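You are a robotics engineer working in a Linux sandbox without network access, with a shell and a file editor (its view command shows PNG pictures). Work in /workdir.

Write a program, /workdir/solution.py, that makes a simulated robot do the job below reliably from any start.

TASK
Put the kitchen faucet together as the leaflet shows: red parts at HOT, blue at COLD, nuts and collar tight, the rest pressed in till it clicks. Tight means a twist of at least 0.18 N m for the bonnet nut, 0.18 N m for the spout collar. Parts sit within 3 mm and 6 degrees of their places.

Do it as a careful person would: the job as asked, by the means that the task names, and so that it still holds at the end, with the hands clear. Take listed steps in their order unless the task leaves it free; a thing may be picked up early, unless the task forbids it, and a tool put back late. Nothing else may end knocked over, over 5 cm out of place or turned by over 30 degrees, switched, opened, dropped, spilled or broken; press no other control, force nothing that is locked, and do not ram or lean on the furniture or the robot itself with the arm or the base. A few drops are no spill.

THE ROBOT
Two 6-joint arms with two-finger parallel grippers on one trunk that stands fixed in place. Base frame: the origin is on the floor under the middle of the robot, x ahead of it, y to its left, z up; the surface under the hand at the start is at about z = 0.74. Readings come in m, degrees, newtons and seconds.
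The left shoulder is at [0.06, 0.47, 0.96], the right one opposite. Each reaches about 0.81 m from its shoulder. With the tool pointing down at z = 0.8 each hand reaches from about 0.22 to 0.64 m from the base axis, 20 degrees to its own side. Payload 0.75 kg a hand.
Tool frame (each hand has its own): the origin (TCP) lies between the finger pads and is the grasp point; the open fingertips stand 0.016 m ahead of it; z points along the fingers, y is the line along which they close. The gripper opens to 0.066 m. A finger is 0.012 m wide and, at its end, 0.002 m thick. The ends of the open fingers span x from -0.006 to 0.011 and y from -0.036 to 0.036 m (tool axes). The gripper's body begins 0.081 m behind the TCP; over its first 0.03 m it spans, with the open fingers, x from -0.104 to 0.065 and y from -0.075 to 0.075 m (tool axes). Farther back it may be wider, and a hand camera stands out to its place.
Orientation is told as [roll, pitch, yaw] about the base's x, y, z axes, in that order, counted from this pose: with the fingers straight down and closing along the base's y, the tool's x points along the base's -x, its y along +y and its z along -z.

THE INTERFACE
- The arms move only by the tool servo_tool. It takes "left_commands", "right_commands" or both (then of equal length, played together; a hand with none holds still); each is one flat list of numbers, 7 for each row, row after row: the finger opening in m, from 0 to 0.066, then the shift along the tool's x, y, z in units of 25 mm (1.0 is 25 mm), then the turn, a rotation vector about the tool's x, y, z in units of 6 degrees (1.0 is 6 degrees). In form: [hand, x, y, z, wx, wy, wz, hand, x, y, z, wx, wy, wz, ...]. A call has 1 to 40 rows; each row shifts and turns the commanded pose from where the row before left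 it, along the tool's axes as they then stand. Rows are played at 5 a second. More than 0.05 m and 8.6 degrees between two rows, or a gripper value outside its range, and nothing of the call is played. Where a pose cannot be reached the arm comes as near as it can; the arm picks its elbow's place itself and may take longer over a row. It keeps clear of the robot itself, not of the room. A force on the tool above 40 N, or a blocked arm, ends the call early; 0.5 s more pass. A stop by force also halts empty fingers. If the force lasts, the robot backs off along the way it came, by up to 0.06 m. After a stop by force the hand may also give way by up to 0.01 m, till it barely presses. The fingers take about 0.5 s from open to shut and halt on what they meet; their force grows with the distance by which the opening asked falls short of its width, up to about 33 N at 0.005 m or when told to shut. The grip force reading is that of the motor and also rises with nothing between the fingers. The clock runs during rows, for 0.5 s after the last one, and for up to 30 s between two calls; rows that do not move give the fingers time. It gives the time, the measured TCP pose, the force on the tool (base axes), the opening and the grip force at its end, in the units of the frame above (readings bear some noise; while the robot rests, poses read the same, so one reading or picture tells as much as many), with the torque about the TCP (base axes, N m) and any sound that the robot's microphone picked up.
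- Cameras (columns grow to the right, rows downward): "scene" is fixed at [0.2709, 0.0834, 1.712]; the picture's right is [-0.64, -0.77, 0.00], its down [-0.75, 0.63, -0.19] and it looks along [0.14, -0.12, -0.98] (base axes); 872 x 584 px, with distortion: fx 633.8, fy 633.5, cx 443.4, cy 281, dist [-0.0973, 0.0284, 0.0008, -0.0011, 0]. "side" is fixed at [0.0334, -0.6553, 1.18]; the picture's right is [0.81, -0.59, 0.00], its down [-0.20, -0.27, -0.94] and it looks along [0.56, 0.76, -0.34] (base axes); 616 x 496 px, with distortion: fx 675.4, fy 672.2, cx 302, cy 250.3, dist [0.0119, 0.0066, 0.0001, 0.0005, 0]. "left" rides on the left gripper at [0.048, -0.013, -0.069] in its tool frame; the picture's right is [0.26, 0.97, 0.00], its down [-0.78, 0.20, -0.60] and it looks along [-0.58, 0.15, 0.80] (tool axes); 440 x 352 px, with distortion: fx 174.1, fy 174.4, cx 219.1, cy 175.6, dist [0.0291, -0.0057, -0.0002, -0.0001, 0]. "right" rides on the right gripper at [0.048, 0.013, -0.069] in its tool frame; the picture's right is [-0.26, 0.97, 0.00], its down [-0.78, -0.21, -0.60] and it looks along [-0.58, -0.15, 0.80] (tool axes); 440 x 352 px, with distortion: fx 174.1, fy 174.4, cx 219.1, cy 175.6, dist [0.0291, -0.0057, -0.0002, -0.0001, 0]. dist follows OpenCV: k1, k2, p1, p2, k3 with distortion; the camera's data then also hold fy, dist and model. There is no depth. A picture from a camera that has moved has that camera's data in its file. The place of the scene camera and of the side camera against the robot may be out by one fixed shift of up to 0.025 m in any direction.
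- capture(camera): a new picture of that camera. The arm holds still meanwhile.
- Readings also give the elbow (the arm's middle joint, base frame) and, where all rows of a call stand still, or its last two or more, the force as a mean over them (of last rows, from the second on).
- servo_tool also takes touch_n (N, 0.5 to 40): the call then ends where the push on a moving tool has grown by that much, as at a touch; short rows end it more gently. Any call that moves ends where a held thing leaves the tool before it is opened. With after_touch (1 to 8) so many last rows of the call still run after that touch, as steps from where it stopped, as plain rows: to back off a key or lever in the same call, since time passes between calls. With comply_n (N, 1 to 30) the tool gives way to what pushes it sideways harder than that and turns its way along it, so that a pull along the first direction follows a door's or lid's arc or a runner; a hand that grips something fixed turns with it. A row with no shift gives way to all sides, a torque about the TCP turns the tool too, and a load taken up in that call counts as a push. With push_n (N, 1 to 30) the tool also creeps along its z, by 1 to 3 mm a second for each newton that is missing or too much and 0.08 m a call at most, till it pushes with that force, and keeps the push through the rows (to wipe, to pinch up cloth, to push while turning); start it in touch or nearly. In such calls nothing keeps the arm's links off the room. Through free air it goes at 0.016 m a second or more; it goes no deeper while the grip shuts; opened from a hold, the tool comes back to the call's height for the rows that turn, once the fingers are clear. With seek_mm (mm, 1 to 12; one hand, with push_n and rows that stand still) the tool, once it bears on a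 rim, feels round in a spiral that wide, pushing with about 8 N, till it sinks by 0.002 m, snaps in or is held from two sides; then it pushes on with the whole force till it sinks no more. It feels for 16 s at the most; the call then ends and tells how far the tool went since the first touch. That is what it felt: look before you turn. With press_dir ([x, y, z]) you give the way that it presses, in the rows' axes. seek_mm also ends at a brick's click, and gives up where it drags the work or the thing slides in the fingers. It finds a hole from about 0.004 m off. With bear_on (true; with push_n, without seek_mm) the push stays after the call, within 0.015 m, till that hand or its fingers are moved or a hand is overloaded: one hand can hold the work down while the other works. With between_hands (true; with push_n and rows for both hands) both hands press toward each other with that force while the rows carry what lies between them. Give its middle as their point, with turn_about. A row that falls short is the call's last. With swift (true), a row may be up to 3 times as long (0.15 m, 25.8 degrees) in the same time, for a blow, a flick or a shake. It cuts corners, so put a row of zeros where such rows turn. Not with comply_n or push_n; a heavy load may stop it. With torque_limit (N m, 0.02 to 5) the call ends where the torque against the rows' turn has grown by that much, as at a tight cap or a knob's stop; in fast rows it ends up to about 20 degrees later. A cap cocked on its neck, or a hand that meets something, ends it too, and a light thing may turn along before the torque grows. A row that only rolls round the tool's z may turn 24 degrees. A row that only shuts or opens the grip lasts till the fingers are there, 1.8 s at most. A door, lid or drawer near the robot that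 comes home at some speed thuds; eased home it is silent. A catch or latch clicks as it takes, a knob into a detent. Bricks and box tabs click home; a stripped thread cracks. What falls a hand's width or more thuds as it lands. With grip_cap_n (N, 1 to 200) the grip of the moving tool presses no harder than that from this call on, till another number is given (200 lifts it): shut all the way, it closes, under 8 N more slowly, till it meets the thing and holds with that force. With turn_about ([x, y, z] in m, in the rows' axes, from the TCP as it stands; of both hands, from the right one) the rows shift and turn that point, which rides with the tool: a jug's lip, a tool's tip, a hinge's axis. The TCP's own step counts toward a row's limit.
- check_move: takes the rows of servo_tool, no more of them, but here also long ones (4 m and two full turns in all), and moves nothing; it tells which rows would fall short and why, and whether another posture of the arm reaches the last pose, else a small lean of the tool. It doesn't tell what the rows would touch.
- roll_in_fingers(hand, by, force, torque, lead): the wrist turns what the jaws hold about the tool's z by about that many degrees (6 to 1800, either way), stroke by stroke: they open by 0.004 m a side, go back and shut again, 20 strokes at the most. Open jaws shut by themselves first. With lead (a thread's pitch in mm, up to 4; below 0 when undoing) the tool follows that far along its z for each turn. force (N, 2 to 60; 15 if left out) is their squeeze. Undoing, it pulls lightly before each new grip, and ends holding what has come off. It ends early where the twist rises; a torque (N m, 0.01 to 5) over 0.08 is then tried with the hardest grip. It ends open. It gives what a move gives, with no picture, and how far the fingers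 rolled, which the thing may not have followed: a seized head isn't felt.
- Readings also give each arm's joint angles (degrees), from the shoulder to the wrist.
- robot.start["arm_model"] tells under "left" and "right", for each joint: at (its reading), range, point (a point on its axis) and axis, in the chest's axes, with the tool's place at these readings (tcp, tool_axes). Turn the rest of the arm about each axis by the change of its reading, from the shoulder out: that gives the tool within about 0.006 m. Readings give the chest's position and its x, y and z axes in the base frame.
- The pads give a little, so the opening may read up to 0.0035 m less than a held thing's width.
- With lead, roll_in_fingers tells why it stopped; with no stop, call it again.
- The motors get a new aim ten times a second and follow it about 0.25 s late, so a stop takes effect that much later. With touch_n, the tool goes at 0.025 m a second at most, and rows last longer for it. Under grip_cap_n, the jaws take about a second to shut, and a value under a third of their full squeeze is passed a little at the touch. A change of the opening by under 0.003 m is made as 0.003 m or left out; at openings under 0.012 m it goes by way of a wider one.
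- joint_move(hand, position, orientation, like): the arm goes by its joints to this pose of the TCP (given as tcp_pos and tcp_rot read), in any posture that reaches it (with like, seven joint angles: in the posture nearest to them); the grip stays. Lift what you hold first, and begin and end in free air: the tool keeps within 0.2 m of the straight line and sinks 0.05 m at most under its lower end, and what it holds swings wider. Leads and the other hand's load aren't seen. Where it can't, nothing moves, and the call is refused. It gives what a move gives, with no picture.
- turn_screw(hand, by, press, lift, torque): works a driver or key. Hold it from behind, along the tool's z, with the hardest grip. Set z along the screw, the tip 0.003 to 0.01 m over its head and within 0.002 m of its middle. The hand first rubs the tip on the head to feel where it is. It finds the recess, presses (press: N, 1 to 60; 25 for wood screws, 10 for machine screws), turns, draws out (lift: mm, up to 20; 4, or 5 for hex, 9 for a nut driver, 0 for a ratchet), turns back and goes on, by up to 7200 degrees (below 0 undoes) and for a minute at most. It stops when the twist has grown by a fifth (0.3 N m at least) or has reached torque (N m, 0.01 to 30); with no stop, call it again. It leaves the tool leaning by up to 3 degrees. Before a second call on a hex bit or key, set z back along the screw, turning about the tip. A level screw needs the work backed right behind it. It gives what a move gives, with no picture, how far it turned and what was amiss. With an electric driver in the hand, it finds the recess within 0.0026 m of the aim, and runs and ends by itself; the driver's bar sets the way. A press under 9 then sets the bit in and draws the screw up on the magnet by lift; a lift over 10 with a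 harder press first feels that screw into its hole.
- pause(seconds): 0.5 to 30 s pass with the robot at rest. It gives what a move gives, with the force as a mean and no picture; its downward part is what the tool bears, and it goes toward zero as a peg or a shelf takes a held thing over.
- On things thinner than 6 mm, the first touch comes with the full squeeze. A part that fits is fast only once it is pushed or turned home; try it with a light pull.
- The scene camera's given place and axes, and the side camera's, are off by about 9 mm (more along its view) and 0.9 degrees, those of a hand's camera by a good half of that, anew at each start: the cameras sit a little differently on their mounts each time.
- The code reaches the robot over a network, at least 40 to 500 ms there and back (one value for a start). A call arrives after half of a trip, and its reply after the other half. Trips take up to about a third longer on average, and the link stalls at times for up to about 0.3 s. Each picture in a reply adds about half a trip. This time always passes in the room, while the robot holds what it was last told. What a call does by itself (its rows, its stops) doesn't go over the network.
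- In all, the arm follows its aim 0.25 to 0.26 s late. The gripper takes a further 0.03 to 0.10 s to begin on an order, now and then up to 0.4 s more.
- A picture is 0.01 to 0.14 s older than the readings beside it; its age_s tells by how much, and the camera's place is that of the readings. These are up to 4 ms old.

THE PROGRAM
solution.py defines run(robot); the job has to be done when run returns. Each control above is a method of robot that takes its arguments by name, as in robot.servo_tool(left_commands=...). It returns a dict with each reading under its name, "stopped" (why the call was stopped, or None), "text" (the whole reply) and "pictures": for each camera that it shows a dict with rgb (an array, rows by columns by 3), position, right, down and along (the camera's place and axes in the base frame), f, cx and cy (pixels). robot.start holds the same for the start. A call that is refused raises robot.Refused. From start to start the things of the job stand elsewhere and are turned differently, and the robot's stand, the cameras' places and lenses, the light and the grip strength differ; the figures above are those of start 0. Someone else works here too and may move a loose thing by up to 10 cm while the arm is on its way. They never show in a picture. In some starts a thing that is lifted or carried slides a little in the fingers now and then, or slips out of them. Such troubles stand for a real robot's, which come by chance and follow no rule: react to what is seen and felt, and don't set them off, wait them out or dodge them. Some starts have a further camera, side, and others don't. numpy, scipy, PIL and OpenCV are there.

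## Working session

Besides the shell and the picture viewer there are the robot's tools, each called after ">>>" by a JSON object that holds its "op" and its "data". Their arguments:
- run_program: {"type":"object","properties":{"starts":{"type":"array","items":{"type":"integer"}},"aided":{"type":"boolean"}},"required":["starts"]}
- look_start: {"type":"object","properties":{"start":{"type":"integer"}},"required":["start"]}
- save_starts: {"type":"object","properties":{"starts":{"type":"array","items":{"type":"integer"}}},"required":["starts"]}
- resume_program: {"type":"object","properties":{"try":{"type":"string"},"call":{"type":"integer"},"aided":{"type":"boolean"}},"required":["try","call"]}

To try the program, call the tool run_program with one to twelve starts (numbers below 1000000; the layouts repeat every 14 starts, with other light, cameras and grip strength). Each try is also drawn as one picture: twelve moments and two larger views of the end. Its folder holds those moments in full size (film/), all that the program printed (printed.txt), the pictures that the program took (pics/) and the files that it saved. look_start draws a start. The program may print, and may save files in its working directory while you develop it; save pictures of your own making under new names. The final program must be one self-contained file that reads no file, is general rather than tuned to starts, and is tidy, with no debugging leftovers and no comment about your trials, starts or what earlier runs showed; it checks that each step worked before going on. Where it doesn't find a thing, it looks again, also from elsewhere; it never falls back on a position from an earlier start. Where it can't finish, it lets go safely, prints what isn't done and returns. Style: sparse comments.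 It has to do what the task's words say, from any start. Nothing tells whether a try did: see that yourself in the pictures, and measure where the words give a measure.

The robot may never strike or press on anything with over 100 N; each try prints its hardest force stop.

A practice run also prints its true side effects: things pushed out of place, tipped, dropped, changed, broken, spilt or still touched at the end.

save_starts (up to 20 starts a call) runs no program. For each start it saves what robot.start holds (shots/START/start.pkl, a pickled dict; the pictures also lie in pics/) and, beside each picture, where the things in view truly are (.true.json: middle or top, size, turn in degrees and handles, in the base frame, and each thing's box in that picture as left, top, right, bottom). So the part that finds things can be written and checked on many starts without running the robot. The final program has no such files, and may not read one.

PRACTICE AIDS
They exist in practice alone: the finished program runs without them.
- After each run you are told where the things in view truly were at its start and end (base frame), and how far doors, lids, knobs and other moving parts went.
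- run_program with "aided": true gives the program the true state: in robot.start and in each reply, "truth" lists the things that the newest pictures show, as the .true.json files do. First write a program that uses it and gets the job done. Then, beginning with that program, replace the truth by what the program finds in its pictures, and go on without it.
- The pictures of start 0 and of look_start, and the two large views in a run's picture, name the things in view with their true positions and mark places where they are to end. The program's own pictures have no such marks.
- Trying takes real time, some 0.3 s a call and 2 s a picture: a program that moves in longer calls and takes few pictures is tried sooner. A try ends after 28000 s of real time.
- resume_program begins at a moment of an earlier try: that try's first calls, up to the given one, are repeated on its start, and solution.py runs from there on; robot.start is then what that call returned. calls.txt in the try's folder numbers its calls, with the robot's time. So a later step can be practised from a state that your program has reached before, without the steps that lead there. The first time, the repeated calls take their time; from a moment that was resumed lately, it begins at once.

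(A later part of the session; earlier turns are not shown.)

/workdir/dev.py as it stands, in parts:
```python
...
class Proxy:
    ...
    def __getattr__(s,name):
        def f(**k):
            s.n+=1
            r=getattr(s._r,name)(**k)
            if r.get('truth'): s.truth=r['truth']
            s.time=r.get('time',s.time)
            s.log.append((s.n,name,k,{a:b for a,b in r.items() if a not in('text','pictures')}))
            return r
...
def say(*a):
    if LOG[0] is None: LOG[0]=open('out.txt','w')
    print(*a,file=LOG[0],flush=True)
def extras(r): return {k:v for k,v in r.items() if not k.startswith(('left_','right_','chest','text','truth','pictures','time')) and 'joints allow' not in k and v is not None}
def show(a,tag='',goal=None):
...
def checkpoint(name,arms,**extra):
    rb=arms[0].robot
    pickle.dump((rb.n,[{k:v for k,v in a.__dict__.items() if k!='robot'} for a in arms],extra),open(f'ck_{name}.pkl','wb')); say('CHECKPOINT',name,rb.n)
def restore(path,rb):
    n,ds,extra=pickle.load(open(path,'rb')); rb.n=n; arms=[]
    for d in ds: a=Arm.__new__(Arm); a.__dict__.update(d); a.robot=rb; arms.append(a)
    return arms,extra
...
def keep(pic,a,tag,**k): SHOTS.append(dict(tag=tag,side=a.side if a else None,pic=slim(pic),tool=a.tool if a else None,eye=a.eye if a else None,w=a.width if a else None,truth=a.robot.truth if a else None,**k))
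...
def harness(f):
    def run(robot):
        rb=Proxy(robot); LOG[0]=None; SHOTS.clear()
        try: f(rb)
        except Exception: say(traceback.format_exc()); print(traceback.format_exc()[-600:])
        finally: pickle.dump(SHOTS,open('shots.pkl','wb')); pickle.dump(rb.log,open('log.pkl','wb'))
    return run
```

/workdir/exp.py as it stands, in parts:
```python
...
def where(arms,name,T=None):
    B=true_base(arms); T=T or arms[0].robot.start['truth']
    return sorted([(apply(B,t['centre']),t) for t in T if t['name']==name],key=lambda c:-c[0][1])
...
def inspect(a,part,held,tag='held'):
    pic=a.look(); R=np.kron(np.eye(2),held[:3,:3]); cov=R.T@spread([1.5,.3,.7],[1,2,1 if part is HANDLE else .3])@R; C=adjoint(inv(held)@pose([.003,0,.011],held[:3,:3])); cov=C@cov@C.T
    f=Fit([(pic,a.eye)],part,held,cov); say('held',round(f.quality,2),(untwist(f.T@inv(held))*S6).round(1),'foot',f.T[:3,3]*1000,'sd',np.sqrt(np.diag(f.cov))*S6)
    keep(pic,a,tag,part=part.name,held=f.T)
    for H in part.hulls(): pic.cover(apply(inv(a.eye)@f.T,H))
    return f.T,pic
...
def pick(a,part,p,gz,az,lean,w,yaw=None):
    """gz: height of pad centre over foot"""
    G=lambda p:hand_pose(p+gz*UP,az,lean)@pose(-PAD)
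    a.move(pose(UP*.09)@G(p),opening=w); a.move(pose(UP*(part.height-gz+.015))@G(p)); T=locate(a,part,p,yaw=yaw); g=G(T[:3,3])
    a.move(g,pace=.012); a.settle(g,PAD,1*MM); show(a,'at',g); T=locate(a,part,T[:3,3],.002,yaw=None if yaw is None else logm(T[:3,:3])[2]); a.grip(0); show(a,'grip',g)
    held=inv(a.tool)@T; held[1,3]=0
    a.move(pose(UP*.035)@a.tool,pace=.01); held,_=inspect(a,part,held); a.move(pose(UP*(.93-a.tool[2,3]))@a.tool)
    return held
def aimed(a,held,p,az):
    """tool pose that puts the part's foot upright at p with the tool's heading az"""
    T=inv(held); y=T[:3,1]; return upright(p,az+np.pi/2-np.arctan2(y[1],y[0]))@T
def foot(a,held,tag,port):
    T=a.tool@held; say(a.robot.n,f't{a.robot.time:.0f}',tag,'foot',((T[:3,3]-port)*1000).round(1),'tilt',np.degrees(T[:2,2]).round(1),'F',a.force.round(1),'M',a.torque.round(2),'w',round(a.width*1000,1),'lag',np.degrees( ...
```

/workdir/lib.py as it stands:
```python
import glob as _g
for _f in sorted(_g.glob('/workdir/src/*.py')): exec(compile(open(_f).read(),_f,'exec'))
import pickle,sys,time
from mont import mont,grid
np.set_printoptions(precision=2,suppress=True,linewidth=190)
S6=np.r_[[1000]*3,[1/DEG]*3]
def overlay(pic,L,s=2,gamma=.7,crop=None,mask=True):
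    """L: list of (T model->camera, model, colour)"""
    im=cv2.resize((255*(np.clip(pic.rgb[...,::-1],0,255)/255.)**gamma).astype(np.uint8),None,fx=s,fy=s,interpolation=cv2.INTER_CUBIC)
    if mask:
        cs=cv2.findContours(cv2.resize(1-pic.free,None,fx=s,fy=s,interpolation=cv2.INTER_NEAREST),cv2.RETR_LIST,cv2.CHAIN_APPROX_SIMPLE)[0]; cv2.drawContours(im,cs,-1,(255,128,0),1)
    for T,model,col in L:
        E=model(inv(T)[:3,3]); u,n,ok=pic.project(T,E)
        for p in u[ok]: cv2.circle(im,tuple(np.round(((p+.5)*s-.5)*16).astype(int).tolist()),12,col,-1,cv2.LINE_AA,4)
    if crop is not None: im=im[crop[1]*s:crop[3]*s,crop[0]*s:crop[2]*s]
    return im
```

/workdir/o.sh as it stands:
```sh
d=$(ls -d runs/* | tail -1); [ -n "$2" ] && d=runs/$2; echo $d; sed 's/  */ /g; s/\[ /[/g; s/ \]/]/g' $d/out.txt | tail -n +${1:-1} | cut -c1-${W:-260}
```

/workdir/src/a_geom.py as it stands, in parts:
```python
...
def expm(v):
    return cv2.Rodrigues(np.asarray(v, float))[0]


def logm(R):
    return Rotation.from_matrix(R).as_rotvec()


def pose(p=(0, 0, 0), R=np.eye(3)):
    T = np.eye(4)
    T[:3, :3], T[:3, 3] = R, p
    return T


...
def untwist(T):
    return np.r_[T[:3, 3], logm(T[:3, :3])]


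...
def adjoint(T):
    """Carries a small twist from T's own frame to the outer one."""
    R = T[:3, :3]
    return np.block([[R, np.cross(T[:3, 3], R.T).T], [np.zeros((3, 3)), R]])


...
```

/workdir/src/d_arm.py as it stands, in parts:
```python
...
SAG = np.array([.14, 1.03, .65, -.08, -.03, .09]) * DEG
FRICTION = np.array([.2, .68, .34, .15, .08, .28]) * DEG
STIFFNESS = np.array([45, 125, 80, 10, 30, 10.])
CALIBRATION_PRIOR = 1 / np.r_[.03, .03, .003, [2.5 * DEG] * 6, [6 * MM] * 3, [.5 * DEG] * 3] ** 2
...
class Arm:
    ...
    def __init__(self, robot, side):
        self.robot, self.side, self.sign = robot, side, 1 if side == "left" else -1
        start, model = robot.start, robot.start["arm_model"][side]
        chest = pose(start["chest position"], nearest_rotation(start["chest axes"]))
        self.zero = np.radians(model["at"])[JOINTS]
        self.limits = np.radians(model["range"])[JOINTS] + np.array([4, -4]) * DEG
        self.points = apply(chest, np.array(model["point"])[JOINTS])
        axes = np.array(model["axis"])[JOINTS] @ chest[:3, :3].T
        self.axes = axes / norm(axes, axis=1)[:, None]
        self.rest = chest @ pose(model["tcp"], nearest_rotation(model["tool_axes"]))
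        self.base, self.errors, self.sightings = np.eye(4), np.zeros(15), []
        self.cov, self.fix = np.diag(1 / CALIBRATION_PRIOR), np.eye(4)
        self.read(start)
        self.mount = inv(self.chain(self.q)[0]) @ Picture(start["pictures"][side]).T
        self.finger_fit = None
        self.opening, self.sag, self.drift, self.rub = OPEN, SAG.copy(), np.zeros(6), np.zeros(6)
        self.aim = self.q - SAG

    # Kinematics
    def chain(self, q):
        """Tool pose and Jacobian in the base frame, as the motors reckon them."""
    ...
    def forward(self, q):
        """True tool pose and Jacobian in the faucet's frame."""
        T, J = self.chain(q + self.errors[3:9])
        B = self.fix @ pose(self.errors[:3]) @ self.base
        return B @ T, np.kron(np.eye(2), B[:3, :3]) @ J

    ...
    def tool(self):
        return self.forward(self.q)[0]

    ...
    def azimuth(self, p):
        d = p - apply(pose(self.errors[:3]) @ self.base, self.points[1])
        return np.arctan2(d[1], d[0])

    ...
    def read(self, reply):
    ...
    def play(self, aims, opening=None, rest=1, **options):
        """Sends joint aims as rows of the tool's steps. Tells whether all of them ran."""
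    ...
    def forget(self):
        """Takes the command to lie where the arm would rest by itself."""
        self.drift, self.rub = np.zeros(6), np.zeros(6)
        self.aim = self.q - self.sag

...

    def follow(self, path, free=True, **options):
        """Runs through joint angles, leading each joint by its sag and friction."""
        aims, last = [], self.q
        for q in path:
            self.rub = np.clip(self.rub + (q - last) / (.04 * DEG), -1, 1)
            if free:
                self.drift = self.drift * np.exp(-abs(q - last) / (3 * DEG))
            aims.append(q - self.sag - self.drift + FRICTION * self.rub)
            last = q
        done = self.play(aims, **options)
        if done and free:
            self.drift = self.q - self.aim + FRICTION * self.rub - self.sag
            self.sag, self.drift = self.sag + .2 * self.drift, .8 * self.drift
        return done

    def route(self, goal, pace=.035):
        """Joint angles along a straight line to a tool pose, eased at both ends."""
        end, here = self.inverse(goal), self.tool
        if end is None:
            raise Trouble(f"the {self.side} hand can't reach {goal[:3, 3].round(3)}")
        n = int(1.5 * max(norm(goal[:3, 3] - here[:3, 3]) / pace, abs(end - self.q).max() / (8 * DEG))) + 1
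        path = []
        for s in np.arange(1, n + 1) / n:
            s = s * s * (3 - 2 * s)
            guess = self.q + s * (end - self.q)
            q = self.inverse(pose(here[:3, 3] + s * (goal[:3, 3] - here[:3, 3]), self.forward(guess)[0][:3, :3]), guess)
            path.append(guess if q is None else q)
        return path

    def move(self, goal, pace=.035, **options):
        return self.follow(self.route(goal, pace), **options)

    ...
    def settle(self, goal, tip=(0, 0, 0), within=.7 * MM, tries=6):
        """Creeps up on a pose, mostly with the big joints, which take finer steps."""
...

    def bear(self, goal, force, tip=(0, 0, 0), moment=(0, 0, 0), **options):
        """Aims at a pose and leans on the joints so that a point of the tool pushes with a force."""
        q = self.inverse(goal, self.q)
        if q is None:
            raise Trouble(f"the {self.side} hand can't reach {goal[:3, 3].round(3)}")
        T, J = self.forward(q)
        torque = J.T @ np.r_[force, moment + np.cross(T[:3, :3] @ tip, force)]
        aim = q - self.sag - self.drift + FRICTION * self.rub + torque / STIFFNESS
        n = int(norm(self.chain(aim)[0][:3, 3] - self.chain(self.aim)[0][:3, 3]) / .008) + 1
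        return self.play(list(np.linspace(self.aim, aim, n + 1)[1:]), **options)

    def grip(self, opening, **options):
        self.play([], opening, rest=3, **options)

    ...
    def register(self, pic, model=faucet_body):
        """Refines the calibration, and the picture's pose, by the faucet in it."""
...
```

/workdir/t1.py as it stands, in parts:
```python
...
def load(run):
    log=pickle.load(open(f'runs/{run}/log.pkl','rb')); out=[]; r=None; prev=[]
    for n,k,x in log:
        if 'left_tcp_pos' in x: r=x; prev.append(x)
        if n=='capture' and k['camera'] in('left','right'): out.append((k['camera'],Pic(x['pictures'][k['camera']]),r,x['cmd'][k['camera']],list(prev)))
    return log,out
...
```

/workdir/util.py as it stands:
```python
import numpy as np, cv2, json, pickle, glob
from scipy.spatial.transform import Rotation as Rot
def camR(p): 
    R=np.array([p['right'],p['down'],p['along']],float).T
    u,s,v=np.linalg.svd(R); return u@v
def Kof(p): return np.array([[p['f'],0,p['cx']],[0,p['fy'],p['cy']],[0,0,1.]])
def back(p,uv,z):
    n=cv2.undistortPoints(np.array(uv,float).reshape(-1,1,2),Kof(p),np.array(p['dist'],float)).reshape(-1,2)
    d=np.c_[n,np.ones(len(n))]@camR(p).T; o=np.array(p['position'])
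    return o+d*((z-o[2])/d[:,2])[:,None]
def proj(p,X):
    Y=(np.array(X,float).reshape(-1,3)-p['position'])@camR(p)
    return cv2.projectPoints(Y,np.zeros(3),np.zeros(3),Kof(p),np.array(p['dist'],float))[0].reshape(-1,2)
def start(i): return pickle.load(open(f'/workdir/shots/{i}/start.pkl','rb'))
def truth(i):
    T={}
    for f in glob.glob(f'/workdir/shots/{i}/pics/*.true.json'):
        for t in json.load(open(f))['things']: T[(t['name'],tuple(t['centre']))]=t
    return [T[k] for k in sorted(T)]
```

```bash
cd /workdir; cat > t19.py <<'E'
from dev import *
import util
class R: start=util.start(0)
for run in('007_start0','006_start0'):
  log=pickle.load(open(f'runs/{run}/log.pkl','rb'))
  for side in('left','right')[:1+(run[2]=='6')]:
    a=Arm(R,side); cmd=None; X=[];Y=[]
    for n,name,k,r in log:
        if name=='joint_move' and k['hand']==side: cmd=pose(k['position'],Rotation.from_euler('xyz',k['orientation'],degrees=True).as_matrix()@DOWNWARD)
        if name=='servo_tool' and side+'_commands' in k:
            if r['stopped']: break
            for row in np.reshape(k[side+'_commands'],(-1,7)): cmd=cmd@pose(row[1:4]*.025,expm(row[4:]*6*DEG))
            a.read(r); q=a.q.copy()
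            for i in range(5): T,J=a.chain(q); q+=solve(J,np.r_[cmd[:3,3]-T[:3,3],logm(cmd[:3,:3]@T[:3,:3].T)])
            J=a.chain(a.q)[1]; X.append(a.q-q); Y.append(J.T@np.r_[a.force,a.torque])
    X,Y=np.array(X),np.array(Y)
    print(run,side,len(X))
    for j in range(6):
        A=np.c_[X[:,j],np.ones(len(X))]; c=np.linalg.lstsq(A,Y[:,j],rcond=None)[0]; print('  ',j,'K',round(c[0],1),'zero',round(-c[1]/c[0]/DEG,2),'res',(Y[:,j]-A@c).std().round(3),'deg',((Y[:,j]-A@c).std()/c[0]/DEG).round(2))
    if run[2]=='7': print(np.c_[np.degrees(X),Y][-12:])
E
python3 t19.py
```

```text
007_start0 left 44
   0 K 48.5 zero 0.0 res 0.269 deg 0.32
   1 K 191.1 zero 1.03 res 2.177 deg 0.65
   2 K 230.8 zero 0.53 res 1.718 deg 0.43
   3 K 3.3 zero -0.42 res 0.109 deg 1.87
   4 K 65.4 zero 0.07 res 1.52 deg 1.33
   5 K 9.4 zero 0.12 res 0.051 deg 0.31
[[ -0.1    0.29   0.55  -0.07  -0.11  -0.19  -0.27  -1.26  -0.99  -0.09  -0.39  -0.04]
 [  0.09   0.48   0.41  -0.08   0.25  -0.19  -0.01   0.38   2.07  -0.01   1.66   0.03]
 [  0.3    0.55   0.03  -0.07   0.37  -0.14   0.29  -1.31  -1.     0.04  -0.25  -0.07]
 [  0.29   0.37   0.22  -0.08   0.29  -0.18   0.34  -1.77  -1.47   0.1   -0.46  -0.04]
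 [  0.29   0.34   0.4   -0.1    0.05  -0.11   0.35  -1.75  -1.39   0.08  -0.41  -0.05]
 [  0.29   0.38   0.32  -0.1    0.08  -0.1    0.37  -1.74  -1.38   0.03  -0.41  -0.08]
 [  0.26   0.32   0.21  -0.12   0.23  -0.01   0.02  -2.76  -1.97  -0.03  -0.41  -0.06]
 [  0.26  -0.44  -0.36  -0.11  -0.25  -0.     0.37  -6.3   -3.85  -0.04  -0.78  -0.12]
 [  0.26  -1.52  -0.6   -0.1   -0.98   0.01   0.32 -10.45  -7.44  -0.07  -2.17  -0.07]
 [  0.27  -2.28  -1.28  -0.09  -1.27   0.01   0.26 -14.67 -10.5   -0.09  -2.81  -0.1 ]
 [  0.27  -3.08  -1.99  -0.09  -1.45   0.01   0.03 -16.    -9.23  -0.15  -1.46  -0.06]
 [  0.24  -3.82  -2.73  -0.04  -1.6   -0.01  -0.15 -19.96 -13.3   -0.2   -3.03  -0.03]]
006_start0 left 67
   0 K 36.0 zero 0.05 res 0.293 deg 0.47
   1 K 71.8 zero 0.91 res 1.578 deg 1.26
   2 K 225.4 zero 0.58 res 1.419 deg 0.36
   3 K 4.3 zero -0.03 res 0.122 deg 1.62
   4 K -26.7 zero 0.16 res 1.492 deg -3.2
   5 K 8.4 zero -0.01 res 0.057 deg 0.39
006_start0 right 66
   0 K 32.9 zero 0.14 res 0.349 deg 0.61
   1 K 77.6 zero 0.68 res 1.221 deg 0.9
   2 K 215.9 zero 0.36 res 1.351 deg 0.36
   3 K 1.3 zero -0.41 res 0.157 deg 6.68
   4 K 46.9 zero -0.53 res 1.377 deg 1.68
   5 K 6.6 zero -0.15 res 0.08 deg 0.69
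```

```bash
cd /workdir; python3 - <<'E'
s=open('src/d_arm.py').read()
s=s.replace("STIFFNESS = np.array([45, 125, 80, 10, 30, 10.])","STIFFNESS = np.array([45, 255, 210, 10, 40, 10.])")
a=s.index("    def follow("); b=s.index("    def route(")
s=s[:a]+'''    def follow(self, path, load=None, tip=(0, 0, 0), **options):
        """Runs through joint angles, leading each joint by its sag and friction.

        In contact, the load is the force and moment that a point of the tool is to end up exerting."""
        aims, last, before = [], self.q, self.load
        self.load = np.zeros(6) if load is None else np.r_[load, 0, 0, 0][:6]
        path = list(path) + [path[-1]] * (int(norm((self.load - before)[:3]) / 4) + 1 - len(path))
        for i, q in enumerate(path):
            self.rub = np.clip(self.rub + (q - last) / (.04 * DEG), -1, 1)
            lead = np.zeros(6)
            if load is None:
                self.drift = self.drift * np.exp(-abs(q - last) / (3 * DEG))
            else:
                T, J = self.forward(q)
                wrench = before + (self.load - before) * (i + 1) / len(path)
                lead = (adjoint(pose(-T[:3, :3] @ tip)) @ J).T @ wrench / STIFFNESS
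                self.rub = np.where(abs(q - last) < .5 * DEG, np.clip(self.rub + lead / (.1 * DEG), -1, 1), self.rub)
            aims.append(q - self.sag - self.drift * (load is None) + FRICTION * self.rub + lead)
            last = q
        done = self.play(aims, **options)
        if done and load is None:
            self.drift = self.q - self.aim + FRICTION * self.rub - self.sag
            self.sag, self.drift = self.sag + .2 * self.drift, .8 * self.drift
        return done

'''+s[b:]
a=s.index("    def bear("); b=s.index("    def grip(")
s=s[:a]+s[b:]
s=s.replace("        self.aim = self.q - SAG\n","        self.aim, self.load = self.q - SAG, np.zeros(6)\n")
s=s.replace("        self.drift, self.rub = np.zeros(6), np.zeros(6)\n        self.aim = self.q - self.sag","        self.drift, self.rub, self.load = np.zeros((3, 6))\n        self.aim = self.q - self.sag")
open('src/d_arm.py','w').write(s)
s=open('dev.py').read()
s=s.replace("if a not in('text','pictures')","if a not in('pictures',)").replace("a.robot=rb; arms.append(a)","a.robot=rb; arms.append(a); a.__dict__.setdefault('load',np.zeros(6))")
s=s.replace("def extras(r): return {k:v for","def extras(r): return {k:str(v)[:110] for").replace("'pictures','time'))","'pictures','time','stops so','stopped in'))")
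open('dev.py','w').write(s)
E
cat > solution.py <<'E'
import sys; sys.path.insert(0,'/workdir')
from exp import *
def main(rb):
    arms,e=restore('/workdir/runs/007_start0/ck_hover.pkl',rb); L,R=arms; a=L; held=e['held']; tip=held[:3,3]
    port=HOT+UP*PORT_TOP; az=a.azimuth(port); lean=10*DEG
    for z in(0,-4,-12,-25): a.move(aimed(a,held,port+UP*z*MM,az),pace=.004,load=np.zeros(3)); foot(a,held,f'z{z}',port)
    for F in(5,10,20,30,33,0,-3,-6):
        a.move(aimed(a,held,port-UP*.025,az),load=-UP*F,tip=tip,rest=3); foot(a,held,f'F{F}',port)
    a.move(aimed(a,held,port-UP*.025,az),pace=.004,load=-UP*10,tip=tip); a.move(aimed(a,held,port-UP*.025,az),load=-UP*0,tip=tip); foot(a,held,'back',port)
    a.grip(.04); a.move(pose(UP*.08)@a.tool)
    c,t=where(arms,'bonnet nut')[0]; p=c*[1,1,0]+UP*.74
    held=pick(a,NUT,p,.011,a.azimuth(p),lean,.06); tip=held[:3,3]; az0=az; az=az0+45*DEG
    a.move(aimed(a,held,port+UP*.08,az)); a.move(aimed(a,held,port+UP*.036,az),pace=.01)
    held,pic=inspect(a,NUT,held); say(a.register(pic),untwist(a.fix)*S6); keep(pic,a,'hover',held=held)
    g=aimed(a,held,port+UP*.01,az); a.move(g,pace=.006); say(a.settle(g,tip,.8*MM,4)); foot(a,held,'hover',port); checkpoint('nut',arms,held=held)
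    for z in(4,1,-1,-3,-5,-8):
        a.move(aimed(a,held,port+UP*z*MM,az),pace=.004,load=np.zeros(3)); foot(a,held,f'z{z}',port)
        if (a.tool@held)[2,3]-port[2]>(z+2.5)*MM: break
    for k in range(6):
        for da in(45,15,-15,-45):
            z=(a.tool@held)[2,3]-port[2]; a.move(aimed(a,held,port+UP*z,az0+da*DEG),load=-UP*4,tip=tip,torque_limit=.4); foot(a,held,f'k{k} {da} {np.degrees(np.arctan2(*a.tool[:2,1]*[-1,1])-az0):.1f}',port)
        z=(a.tool@held)[2,3]-port[2]; a.move(aimed(a,held,port+UP*z,az0-45*DEG),load=UP*0,tip=tip); a.grip(.052); a.move(aimed(a,held,port+UP*z,az0+45*DEG)); a.grip(0); h2,_=inspect(a,NUT,held)
    checkpoint('nut2',arms,held=held)
run=harness(main)
E
```

```text
(no output)
```

>>> {"op": "resume_program", "data": {"try": "007_start0", "call": 65, "aided": true}}

```text
start 0: the program ran to its end; ended at 254 s after 90 calls; force stops 0; side effects: faucet bonnet0 is still touched; picture: runs/008_start0/film.png
truly, at the start (base frame, m): red valve cartridge middle [0.429, 0.197, 0.772], turned -62.0 degrees; blue valve cartridge middle [0.478, 0.223, 0.772], turned -62.0 degrees; spout bushing middle [0.423, -0.247, 0.778], turned -91.0 degrees; bonnet nut middle [0.29, 0.197, 0.749], turned -89.0 degrees; bonnet nut middle [0.347, 0.052, 0.749], turned -88.0 degrees; cross handle middle [0.415, 0.003, 0.756], turned -98.0 degrees; cross handle middle [0.362, -0.123, 0.756], turned -56.0 degrees; red index button middle [0.522, 0.247, 0.76], turned -62.0 degrees; blue index button middle [0.562, 0.268, 0.76], turned -62.0 degrees; spout collar middle [0.289, -0.029, 0.752], turned -75.0 degrees; gooseneck spout middle [0.518, -0.215, 0.852], turned -91.0 degrees; cartridge board middle [0.493,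 0.232, 0.749], turned -62.0 degrees; spout board middle [0.499, -0.232, 0.762], turned -91.0 degrees
truly, at the end (base frame, m): red valve cartridge middle [0.51, 0.102, 0.838], turned -63.0 degrees; blue valve cartridge middle [0.477, 0.224, 0.772], turned -62.0 degrees; spout bushing middle [0.423, -0.247, 0.778], turned -91.0 degrees; bonnet nut middle [0.51, 0.102, 0.836], turned 148.0 degrees; bonnet nut middle [0.347, 0.052, 0.749], turned -88.0 degrees; cross handle middle [0.415, 0.003, 0.756], turned -98.0 degrees; cross handle middle [0.362, -0.123, 0.756], turned -56.0 degrees; red index button middle [0.521, 0.247, 0.76], turned -62.0 degrees; blue index button middle [0.561, 0.269, 0.76], turned -62.0 degrees; spout collar middle [0.289, -0.029, 0.752], turned -75.0 degrees; gooseneck spout middle [0.518, -0.215, 0.852], turned -91.0 degrees; cartridge board middle [0.493, 0.232, 0.749], turned -62.0 degrees; faucet leaflet middle [0.769, 0.073, 0.873], turned -80.0 degrees; spout board middle [0.499, -0.232, 0.762], turned -91.0 degrees
```

```bash
cd /workdir; sh o.sh
```

```text
runs/008_start0
66 t102 z0 foot [1.7 0.6 0.6] tilt [-0.2 -0.1] F [2.2 -0.8 2.2] M [0.02 0.17 0.06] w 14.6 lag [-0.2 0.6 0. 0.1 0.2 0.3] 
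67 t103 z-4 foot [0.7 -0.1 -2.3] tilt [-0.1 -0.2] F [4.9 -4.9 8.8] M [0.15 0.31 -0.08] w 14.6 lag [-0.1 0.6 -0.1 -0.2 0.5 -0.2] 
68 t105 z-12 foot [0.4 -0. -12.1] tilt [-0.2 -0.1] F [2.5 -1.1 2.9] M [0.06 0.11 -0.01] w 14.6 lag [0.1 0.5 0.4 -0.2 -0. -0.2] 
69 t106 z-25 foot [0.6 -0.3 -23.5] tilt [-0.2 -0.1] F [0.8 -1.8 3.7] M [0.09 0.14 -0.08] w 14.6 lag [0.3 0.5 0.1 -0.2 0.3 -0.1] 
70 t108 F5 foot [0.7 -0. -24.7] tilt [-0.2 -0.1] F [-0. -1. 8.4] M [-0.07 -0.08 -0.06] w 14.6 lag [0.3 -0.1 -0.1 -0.2 -0.4 -0.1] 
71 t110 F10 foot [0.5 0.1 -24.9] tilt [-0.1 -0.2] F [-3.8 2.7 11.2] M [-0.15 -0.11 -0.09] w 14.6 lag [0.3 -0.7 -0.8 -0.2 -0.3 -0.1] 
72 t112 F20 foot [0.5 -0. -25.1] tilt [-0.2 -0.1] F [7.9 -7.5 21.2] M [0.14 0.23 -0.05] w 14.6 lag [0.3 -2.1 -1.4 -0.1 -1.2 -0.1] 
73 t113 F30 foot [0.4 -0.3 -25.5] tilt [-0.1 -0.] F [8.3 -7.3 30.4] M [-0.13 -0.07 -0.05] w 14.6 lag [0.3 -3.3 -2.3 0. -1.7 -0.1] 
74 t115 F33 foot [0.5 -0.3 -25.6] tilt [-0.1 0.] F [12.8 -11.3 34.] M [0.15 0.36 -0.04] w 14.6 lag [0.3 -3.7 -2.6 -0. -1.9 -0.1] 
75 t118 F0 foot [0.1 0.6 -24.8] tilt [-0.1 -0.2] F [-5.6 4. 2.9] M [-0.08 -0.16 -0.09] w 14.6 lag [0.3 0.4 0.4 -0. -0. -0.1] 
76 t119 F-3 foot [0.6 -0.5 -22.2] tilt [0. 0.2] F [0.9 -1.7 -3.1] M [0.32 0.29 0.08] w 14.6 lag [0.2 2.2 0.9 0.2 0.6 -0.1] 
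77 t120 F-6 foot [0.6 -0.4 -21.9] tilt [-0.2 -0.1] F [6. -5.4 -4.4] M [0.19 0.18 0.06] w 14.6 lag [-0. 2.5 1.2 0.1 0.8 -0.1] 
79 t124 back foot [-0.1 0.3 -24.9] tilt [-0.1 -0.1] F [1.1 -1.4 5.] M [0.17 0.19 0.13] w 14.6 lag [0.3 0.4 0.4 -0.1 -0.1 0.1] 
locate bonnet nut 0.57 [-4.36 4.03 -0.06]
86 t135 at l p [-0.2 0.2 0.3 -0. 0.1 0.5] F [2.1 -1.1 2.3] M [0.09 0.08 -0.03] w 60.5 0.1 lag [-0.4 0.3 0. -0.5 -0.1 0.4] 
locate bonnet nut 0.73 [0.11 0.15 -0.05]
88 t136 grip l p [0.7 0.9 0.4 -0. -0. 0.8] F [0.4 0.4 3.7] M [-0.21 -0.09 0.02] w 36.7 33.0 lag [-0.3 0.3 0. 0.3 -0.1 -0.6] 
held 0.74 [0.1 0.1 0.1 0.2 -0.2 -0.] foot [5.56 0.03 21.63] sd [0.27 0.22 0.32 0.57 0.56 0.32]
held 0.86 [-0.1 -0. 0.3 -0.1 0.2 0.] foot [5.52 0.05 21.9] sd [0.24 0.21 0.29 0.53 0.51 0.32]
True [0.42 0.47 0.07 0.03 -0.03 -0.04]
True
95 t148 hover foot [0.2 0.7 11.5] tilt [-0. 0.2] F [-0.5 -1.5 2.] M [0.05 0.11 0.03] w 36.7 lag [0.2 0.4 0.4 0.4 0.1 -0.3] 
CHECKPOINT nut 95
96 t150 z4 foot [0.2 1.1 2.4] tilt [0.1 0.1] F [2. -1.9 2.1] M [0.11 0.05 0.12] w 36.7 lag [-0.4 0.4 0.6 0.3 -0.1 -0.] 
97 t151 z1 foot [0.6 0.5 -0.1] tilt [-0.1 -0.1] F [-5.6 5.1 1.5] M [-0.01 0.13 0.11] w 36.7 lag [-0.3 0.5 1. 0.1 -0. 0.3] 
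98 t152 z-1 foot [-0.3 -0.3 -3.5] tilt [-0.1 0.] F [3.5 -2.1 2.] M [0.02 0.09 0.06] w 36.7 lag [-0.2 0.4 0.7 -0.1 -0.4 0.2] 
99 t153 z-3 foot [0.1 -0.3 -4.8] tilt [0.3 0.2] F [0.5 -0.8 1.4] M [-0.17 0.03 0.02] w 36.7 lag [-0.1 0.6 0.8 0.3 -0.1 -0.2] 
100 t154 z-5 foot [-0.1 -0.2 -4.7] tilt [0.3 0.2] F [2.2 -1.3 -2.8] M [-0.26 -0.23 -0.09] w 36.7 lag [-0.3 1.8 0. 0.6 0.4 -0.7] 
101 t155 z-8 foot [0.3 -0.4 -5.1] tilt [-0.3 -0.1] F [4.7 -5.3 10.2] M [0.06 0.29 -0.03] w 36.7 lag [-0.1 0.2 0.1 0. 0.4 -0.4] 
102 t156 k0 45 45.0 foot [0.1 -0.4 -5.1] tilt [-0.2 0.1] F [-1.4 1.3 8.5] M [-0. -0.15 -0.08] w 36.7 lag [0.2 -0.2 0.1 -0.7 -0.4 0.1] 
103 t158 k0 15 14.9 foot [0.3 -0.3 -5.4] tilt [-0.1 0.2] F [3.3 -3.7 9.5] M [0.05 -0. 0.13] w 36.7 lag [0.1 -0.2 0.1 -0.2 -0.5 0.1] 
104 t161 k0 -15 -15.0 foot [0.1 -0.3 -5.5] tilt [-0.3 -0.] F [-0.3 -0.5 8.] M [-0.03 0.12 0.11] w 36.7 lag [0.2 -0.2 0.1 0.2 -0.5 0.3] 
105 t163 k0 -45 -45.0 foot [0.2 -0.2 -5.8] tilt [-0.6 -0.2] F [-7. 2.9 4.6] M [-0.25 -0.14 0.12] w 36.7 lag [0.4 -0.4 0.5 0.2 -0.9 0.5] 
held 0.15 [0.2 -0.1 0.2 -0. 0.2 -0.] foot [5.77 -0.06 22.04] sd [0.37 0.36 0.46 1.19 0.94 0.34]
111 t173 k1 45 45.1 foot [-1.2 -0.3 -10.4] tilt [0.1 0.2] F [-6.5 6.7 5.8] M [0.09 -0.24 -0.01] w 36.7 lag [0.2 -0.3 0.5 -0.4 -0.5 -0.3] 
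112 t175 k1 15 15.0 foot [-1. 0.2 -10.8] tilt [0.4 0.1] F [1.2 -0.4 9.6] M [0.07 0.04 0.08] w 36.7 lag [0.1 -0.1 0.1 0. -0.1 -0.] 
113 t177 k1 -15 -15.1 foot [-0.3 0.6 -11.] tilt [0. -0.2] F [4. -4. 9.8] M [0.26 0.07 0.1] w 36.4 lag [0.2 -0.2 0.2 0.2 -0.2 0.2] 
114 t180 k1 -45 -45.2 foot [-0.1 0.9 -11.6] tilt [-0.3 -0.4] F [-5.6 3.2 8.5] M [0.09 -0.01 0.09] w 36.4 lag [0.3 -0.2 0.3 0.2 -0.4 0.2] 
held 0.19 [-0.5 0. -0.2 0. -0.5 -0.] foot [4.87 0.05 21.77] sd [0.42 0.47 0.5 1.11 0.87 0.34]
120 t189 k2 45 45.3 foot [0.6 -0.3 -13.2] tilt [0.1 0.] F [6.6 -4.4 10.8] M [0.11 0.14 0.05] w 36.7 lag [-0.3 0.2 -0.4 -0.5 0.1 0.4] 
121 t192 k2 15 15.0 foot [0.5 -0.6 -13.2] tilt [0.3 -0.] F [6.8 -6.8 10.1] M [0.21 0.18 0.14] w 36.4 lag [0. 0.3 -0.7 -0. 0.4 -0.] 
122 t194 k2 -15 -15.2 foot [0.4 -0.7 -13.5] tilt [-0.2 -0.1] F [-1.7 1.6 6.7] M [-0.09 -0.08 0.1] w 36.4 lag [0.2 0.1 -0.1 0.2 -0.3 0.2] 
123 t196 k2 -45 -45.3 foot [0.2 -0.5 -13.6] tilt [-0.5 -0.2] F [-1.6 0.8 6.2] M [-0.15 0.14 0.12] w 36.4 lag [0.3 -0.2 0.3 0.3 -0.6 0.2] 
held 0.22 [0.1 0. -0.2 -0. -0.1 0.] foot [5.58 0.08 21.75] sd [0.36 0.26 0.42 1.11 1. 0.33]
129 t206 k3 45 45.2 foot [0. -0.4 -14.3] tilt [-0.1 0.3] F [-5. 6.3 3.9] M [-0.03 -0.21 0.05] w 36.4 lag [-0.1 -0.1 0.5 -0.5 -0.7 0.4] 
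130 t208 k3 15 15.2 foot [0.1 -0.1 -14.7] tilt [0.5 -0.2] F [6.7 -7. 10.4] M [0.17 0.18 0.13] w 36.4 lag [0. 0.4 -0.7 -0.1 0.5 0.2] 
131 t210 k3 -15 -15.1 foot [0.2 -0.2 -14.7] tilt [0.2 -0.3] F [5.2 -5.2 7.4] M [0.11 0.11 0.15] w 36.4 lag [0.2 0.4 -0.6 0.2 0.4 0.2] 
132 t212 k3 -45 -45.3 foot [0. -0.1 -15.2] tilt [-0.5 -0.3] F [-4.6 1.2 5.4] M [-0.02 -0.04 0.12] w 36.4 lag [0.3 -0.2 0.5 0.2 -0.7 0.2] 
held 0.17 [0. -0. -0.2 0. -0.4 -0.] foot [5.38 0.03 21.77] sd [0.35 0.29 0.43 0.98 0.95 0.34]
138 t222 k4 45 45.0 foot [0.9 -0.5 -15.6] tilt [-0.1 0.3] F [2.7 -0.3 5.3] M [0.16 0.03 0.14] w 36.7 lag [-0.4 0.1 0.2 -0.5 -0.7 0.2] 
139 t224 k4 15 15.0 foot [1. -0.9 -16.] tilt [0.1 0.2] F [8.2 -8.1 8.5] M [0.18 0.14 0.13] w 36.4 lag [0. 0.3 -0.2 -0.1 -0.4 0.1] 
140 t227 k4 -15 -15.0 foot [0.6 -1. -16.4] tilt [-0.3 -0.2] F [5.6 -5. 6.3] M [-0.09 0.15 0.1] w 36.4 lag [0.3 0.2 -0.1 0. -0.5 0.5] 
141 t229 k4 -45 -45.5 foot [0.4 -0.9 -16.6] tilt [-0.5 -0.2] F [-2.5 0. 4.8] M [0.02 -0.18 0.1] w 36.4 lag [0.3 -0. 0.3 0.3 -0.7 0.1] 
held 0.23 [-0.1 -0. 0.1 0.1 -0.1 -0.] foot [5.41 0.02 21.98] sd [0.41 0.39 0.48 1. 0.91 0.33]
147 t239 k5 45 44.9 foot [-1. -0.4 -16.2] tilt [0.2 0.2] F [-7.3 5.6 4.8] M [0.08 -0.17 0.06] w 36.4 lag [0.1 -0.1 0.5 -0.3 -0.6 0.] 
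148 t241 k5 15 15.2 foot [-0.8 0.2 -16.6] tilt [0.6 -0.2] F [8. -6.2 9.5] M [0.33 0.1 0.08] w 36.4 lag [0.1 0.3 -0.4 -0.1 0.4 0.4] 
149 t243 k5 -15 -15.0 foot [-0.2 0.5 -16.9] tilt [0.1 -0.5] F [4.3 -4.6 9.6] M [-0.01 0.23 0.11] w 36.4 lag [0.2 0.3 -0.2 -0. 0.1 0.5] 
150 t246 k5 -45 -45.5 foot [0.2 0.7 -16.9] tilt [-0.4 -0.3] F [2.8 -4.8 8.] M [0.14 0.07 0.09] w 36.4 lag [0.2 -0.2 0.6 0.3 -0.7 -0.1] 
held 0.24 [-0. -0. 0. 0. -0.2 -0.] foot [5.39 0.01 21.93] sd [0.36 0.32 0.42 1.04 0.84 0.33]
CHECKPOINT nut2 155
```

```bash
cd /workdir && ls -la . src && wc -l src/*.py *.py
```

```text
.:
total 425128
drwxr-xr-x  9 agent agent      4096 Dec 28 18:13 .
drwxr-xr-x 22 root  root       4096 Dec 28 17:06 ..
drwxr-xr-x  2 agent agent      4096 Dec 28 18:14 __pycache__
-rw-r--r--  1 agent agent       476 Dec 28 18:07 axes006.pkl
-rw-r--r--  1 agent agent      2358 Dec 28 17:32 ba0.py
-rw-r--r--  1 agent agent 145042144 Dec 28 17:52 cal005.pkl
-rw-r--r--  1 agent agent 145045136 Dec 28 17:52 cal005b.pkl
-rw-r--r--  1 agent agent 145050951 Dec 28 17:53 cal005c.pkl
-rw-r--r--  1 agent agent      2476 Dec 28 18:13 dev.py
-rw-r--r--  1 agent agent      2583 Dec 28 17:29 devlib.py
-rw-r--r--  1 agent agent      3604 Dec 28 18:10 exp.py
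-rw-r--r--  1 agent agent      2143 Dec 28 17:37 fauc.py
-rw-r--r--  1 agent agent      1129 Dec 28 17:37 kin.py
-rw-r--r--  1 agent agent       968 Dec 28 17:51 lib.py
-rw-r--r--  1 agent agent      1478 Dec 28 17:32 mont.py
-rw-r--r--  1 agent agent       152 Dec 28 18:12 o.sh
drwxr-xr-x  2 agent agent      4096 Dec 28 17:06 pics
drwxr-xr-x 13 agent agent      4096 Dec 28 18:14 runs
drwxr-xr-x 16 agent agent      4096 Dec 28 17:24 shots
-rw-r--r--  1 agent agent      1885 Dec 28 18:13 solution.py
drwxr-xr-x  2 agent agent      4096 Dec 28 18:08 src
drwxr-xr-x  3 agent agent      4096 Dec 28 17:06 start0
-rw-r--r--  1 agent agent      2625 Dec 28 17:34 t1.py
-rw-r--r--  1 agent agent      1425 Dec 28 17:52 t10.py
-rw-r--r--  1 agent agent      1775 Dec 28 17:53 t11.py
-rw-r--r--  1 agent agent       704 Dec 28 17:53 t12.py
-rw-r--r--  1 agent agent      1292 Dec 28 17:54 t13.py
-rw-r--r--  1 agent agent       787 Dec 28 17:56 t14.py
-rw-r--r--  1 agent agent       330 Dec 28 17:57 t15.py
-rw-r--r--  1 agent agent       729 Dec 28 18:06 t16.py
-rw-r--r--  1 agent agent      2160 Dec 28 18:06 t17.py
-rw-r--r--  1 agent agent      3265 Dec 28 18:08 t18.py
-rw-r--r--  1 agent agent      1219 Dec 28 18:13 t19.py
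-rw-r--r--  1 agent agent      3398 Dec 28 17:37 t2.py
-rw-r--r--  1 agent agent       744 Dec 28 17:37 t3.py
-rw-r--r--  1 agent agent      3182 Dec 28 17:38 t4.py
-rw-r--r--  1 agent agent       983 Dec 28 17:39 t5.py
-rw-r--r--  1 agent agent      1339 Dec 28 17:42 t6.py
-rw-r--r--  1 agent agent       301 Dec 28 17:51 t6q.py
-rw-r--r--  1 agent agent       290 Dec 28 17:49 t7.py
-rw-r--r--  1 agent agent      1527 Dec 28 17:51 t8.py
-rw-r--r--  1 agent agent      1828 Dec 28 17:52 t9.py
-rw-r--r--  1 agent agent      4660 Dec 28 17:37 trk.py
-rw-r--r--  1 agent agent       989 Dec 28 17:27 util.py
drwxr-xr-x  2 agent agent      4096 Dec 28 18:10 v

src:
total 48
drwxr-xr-x 2 agent agent  4096 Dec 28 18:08 .
drwxr-xr-x 9 agent agent  4096 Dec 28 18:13 ..
-rw-r--r-- 1 agent agent  1554 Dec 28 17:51 a_geom.py
-rw-r--r-- 1 agent agent  8981 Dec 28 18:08 b_vision.py
-rw-r--r-- 1 agent agent  6559 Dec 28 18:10 c_models.py
-rw-r--r-- 1 agent agent 13136 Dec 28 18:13 d_arm.py
   71 src/a_geom.py
  192 src/b_vision.py
  138 src/c_models.py
  276 src/d_arm.py
   30 ba0.py
   42 dev.py
   47 devlib.py
   48 exp.py
   35 fauc.py
   22 kin.py
   16 lib.py
   26 mont.py
   24 solution.py
   46 t1.py
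   26 t10.py
   27 t11.py
   15 t12.py
   25 t13.py
   11 t14.py
    8 t15.py
   10 t16.py
   32 t17.py
   40 t18.py
   20 t19.py
   54 t2.py
   16 t3.py
   54 t4.py
   16 t5.py
   21 t6.py
    5 t6q.py
    5 t7.py
   22 t8.py
   29 t9.py
   87 trk.py
   19 util.py
 1555 total
```

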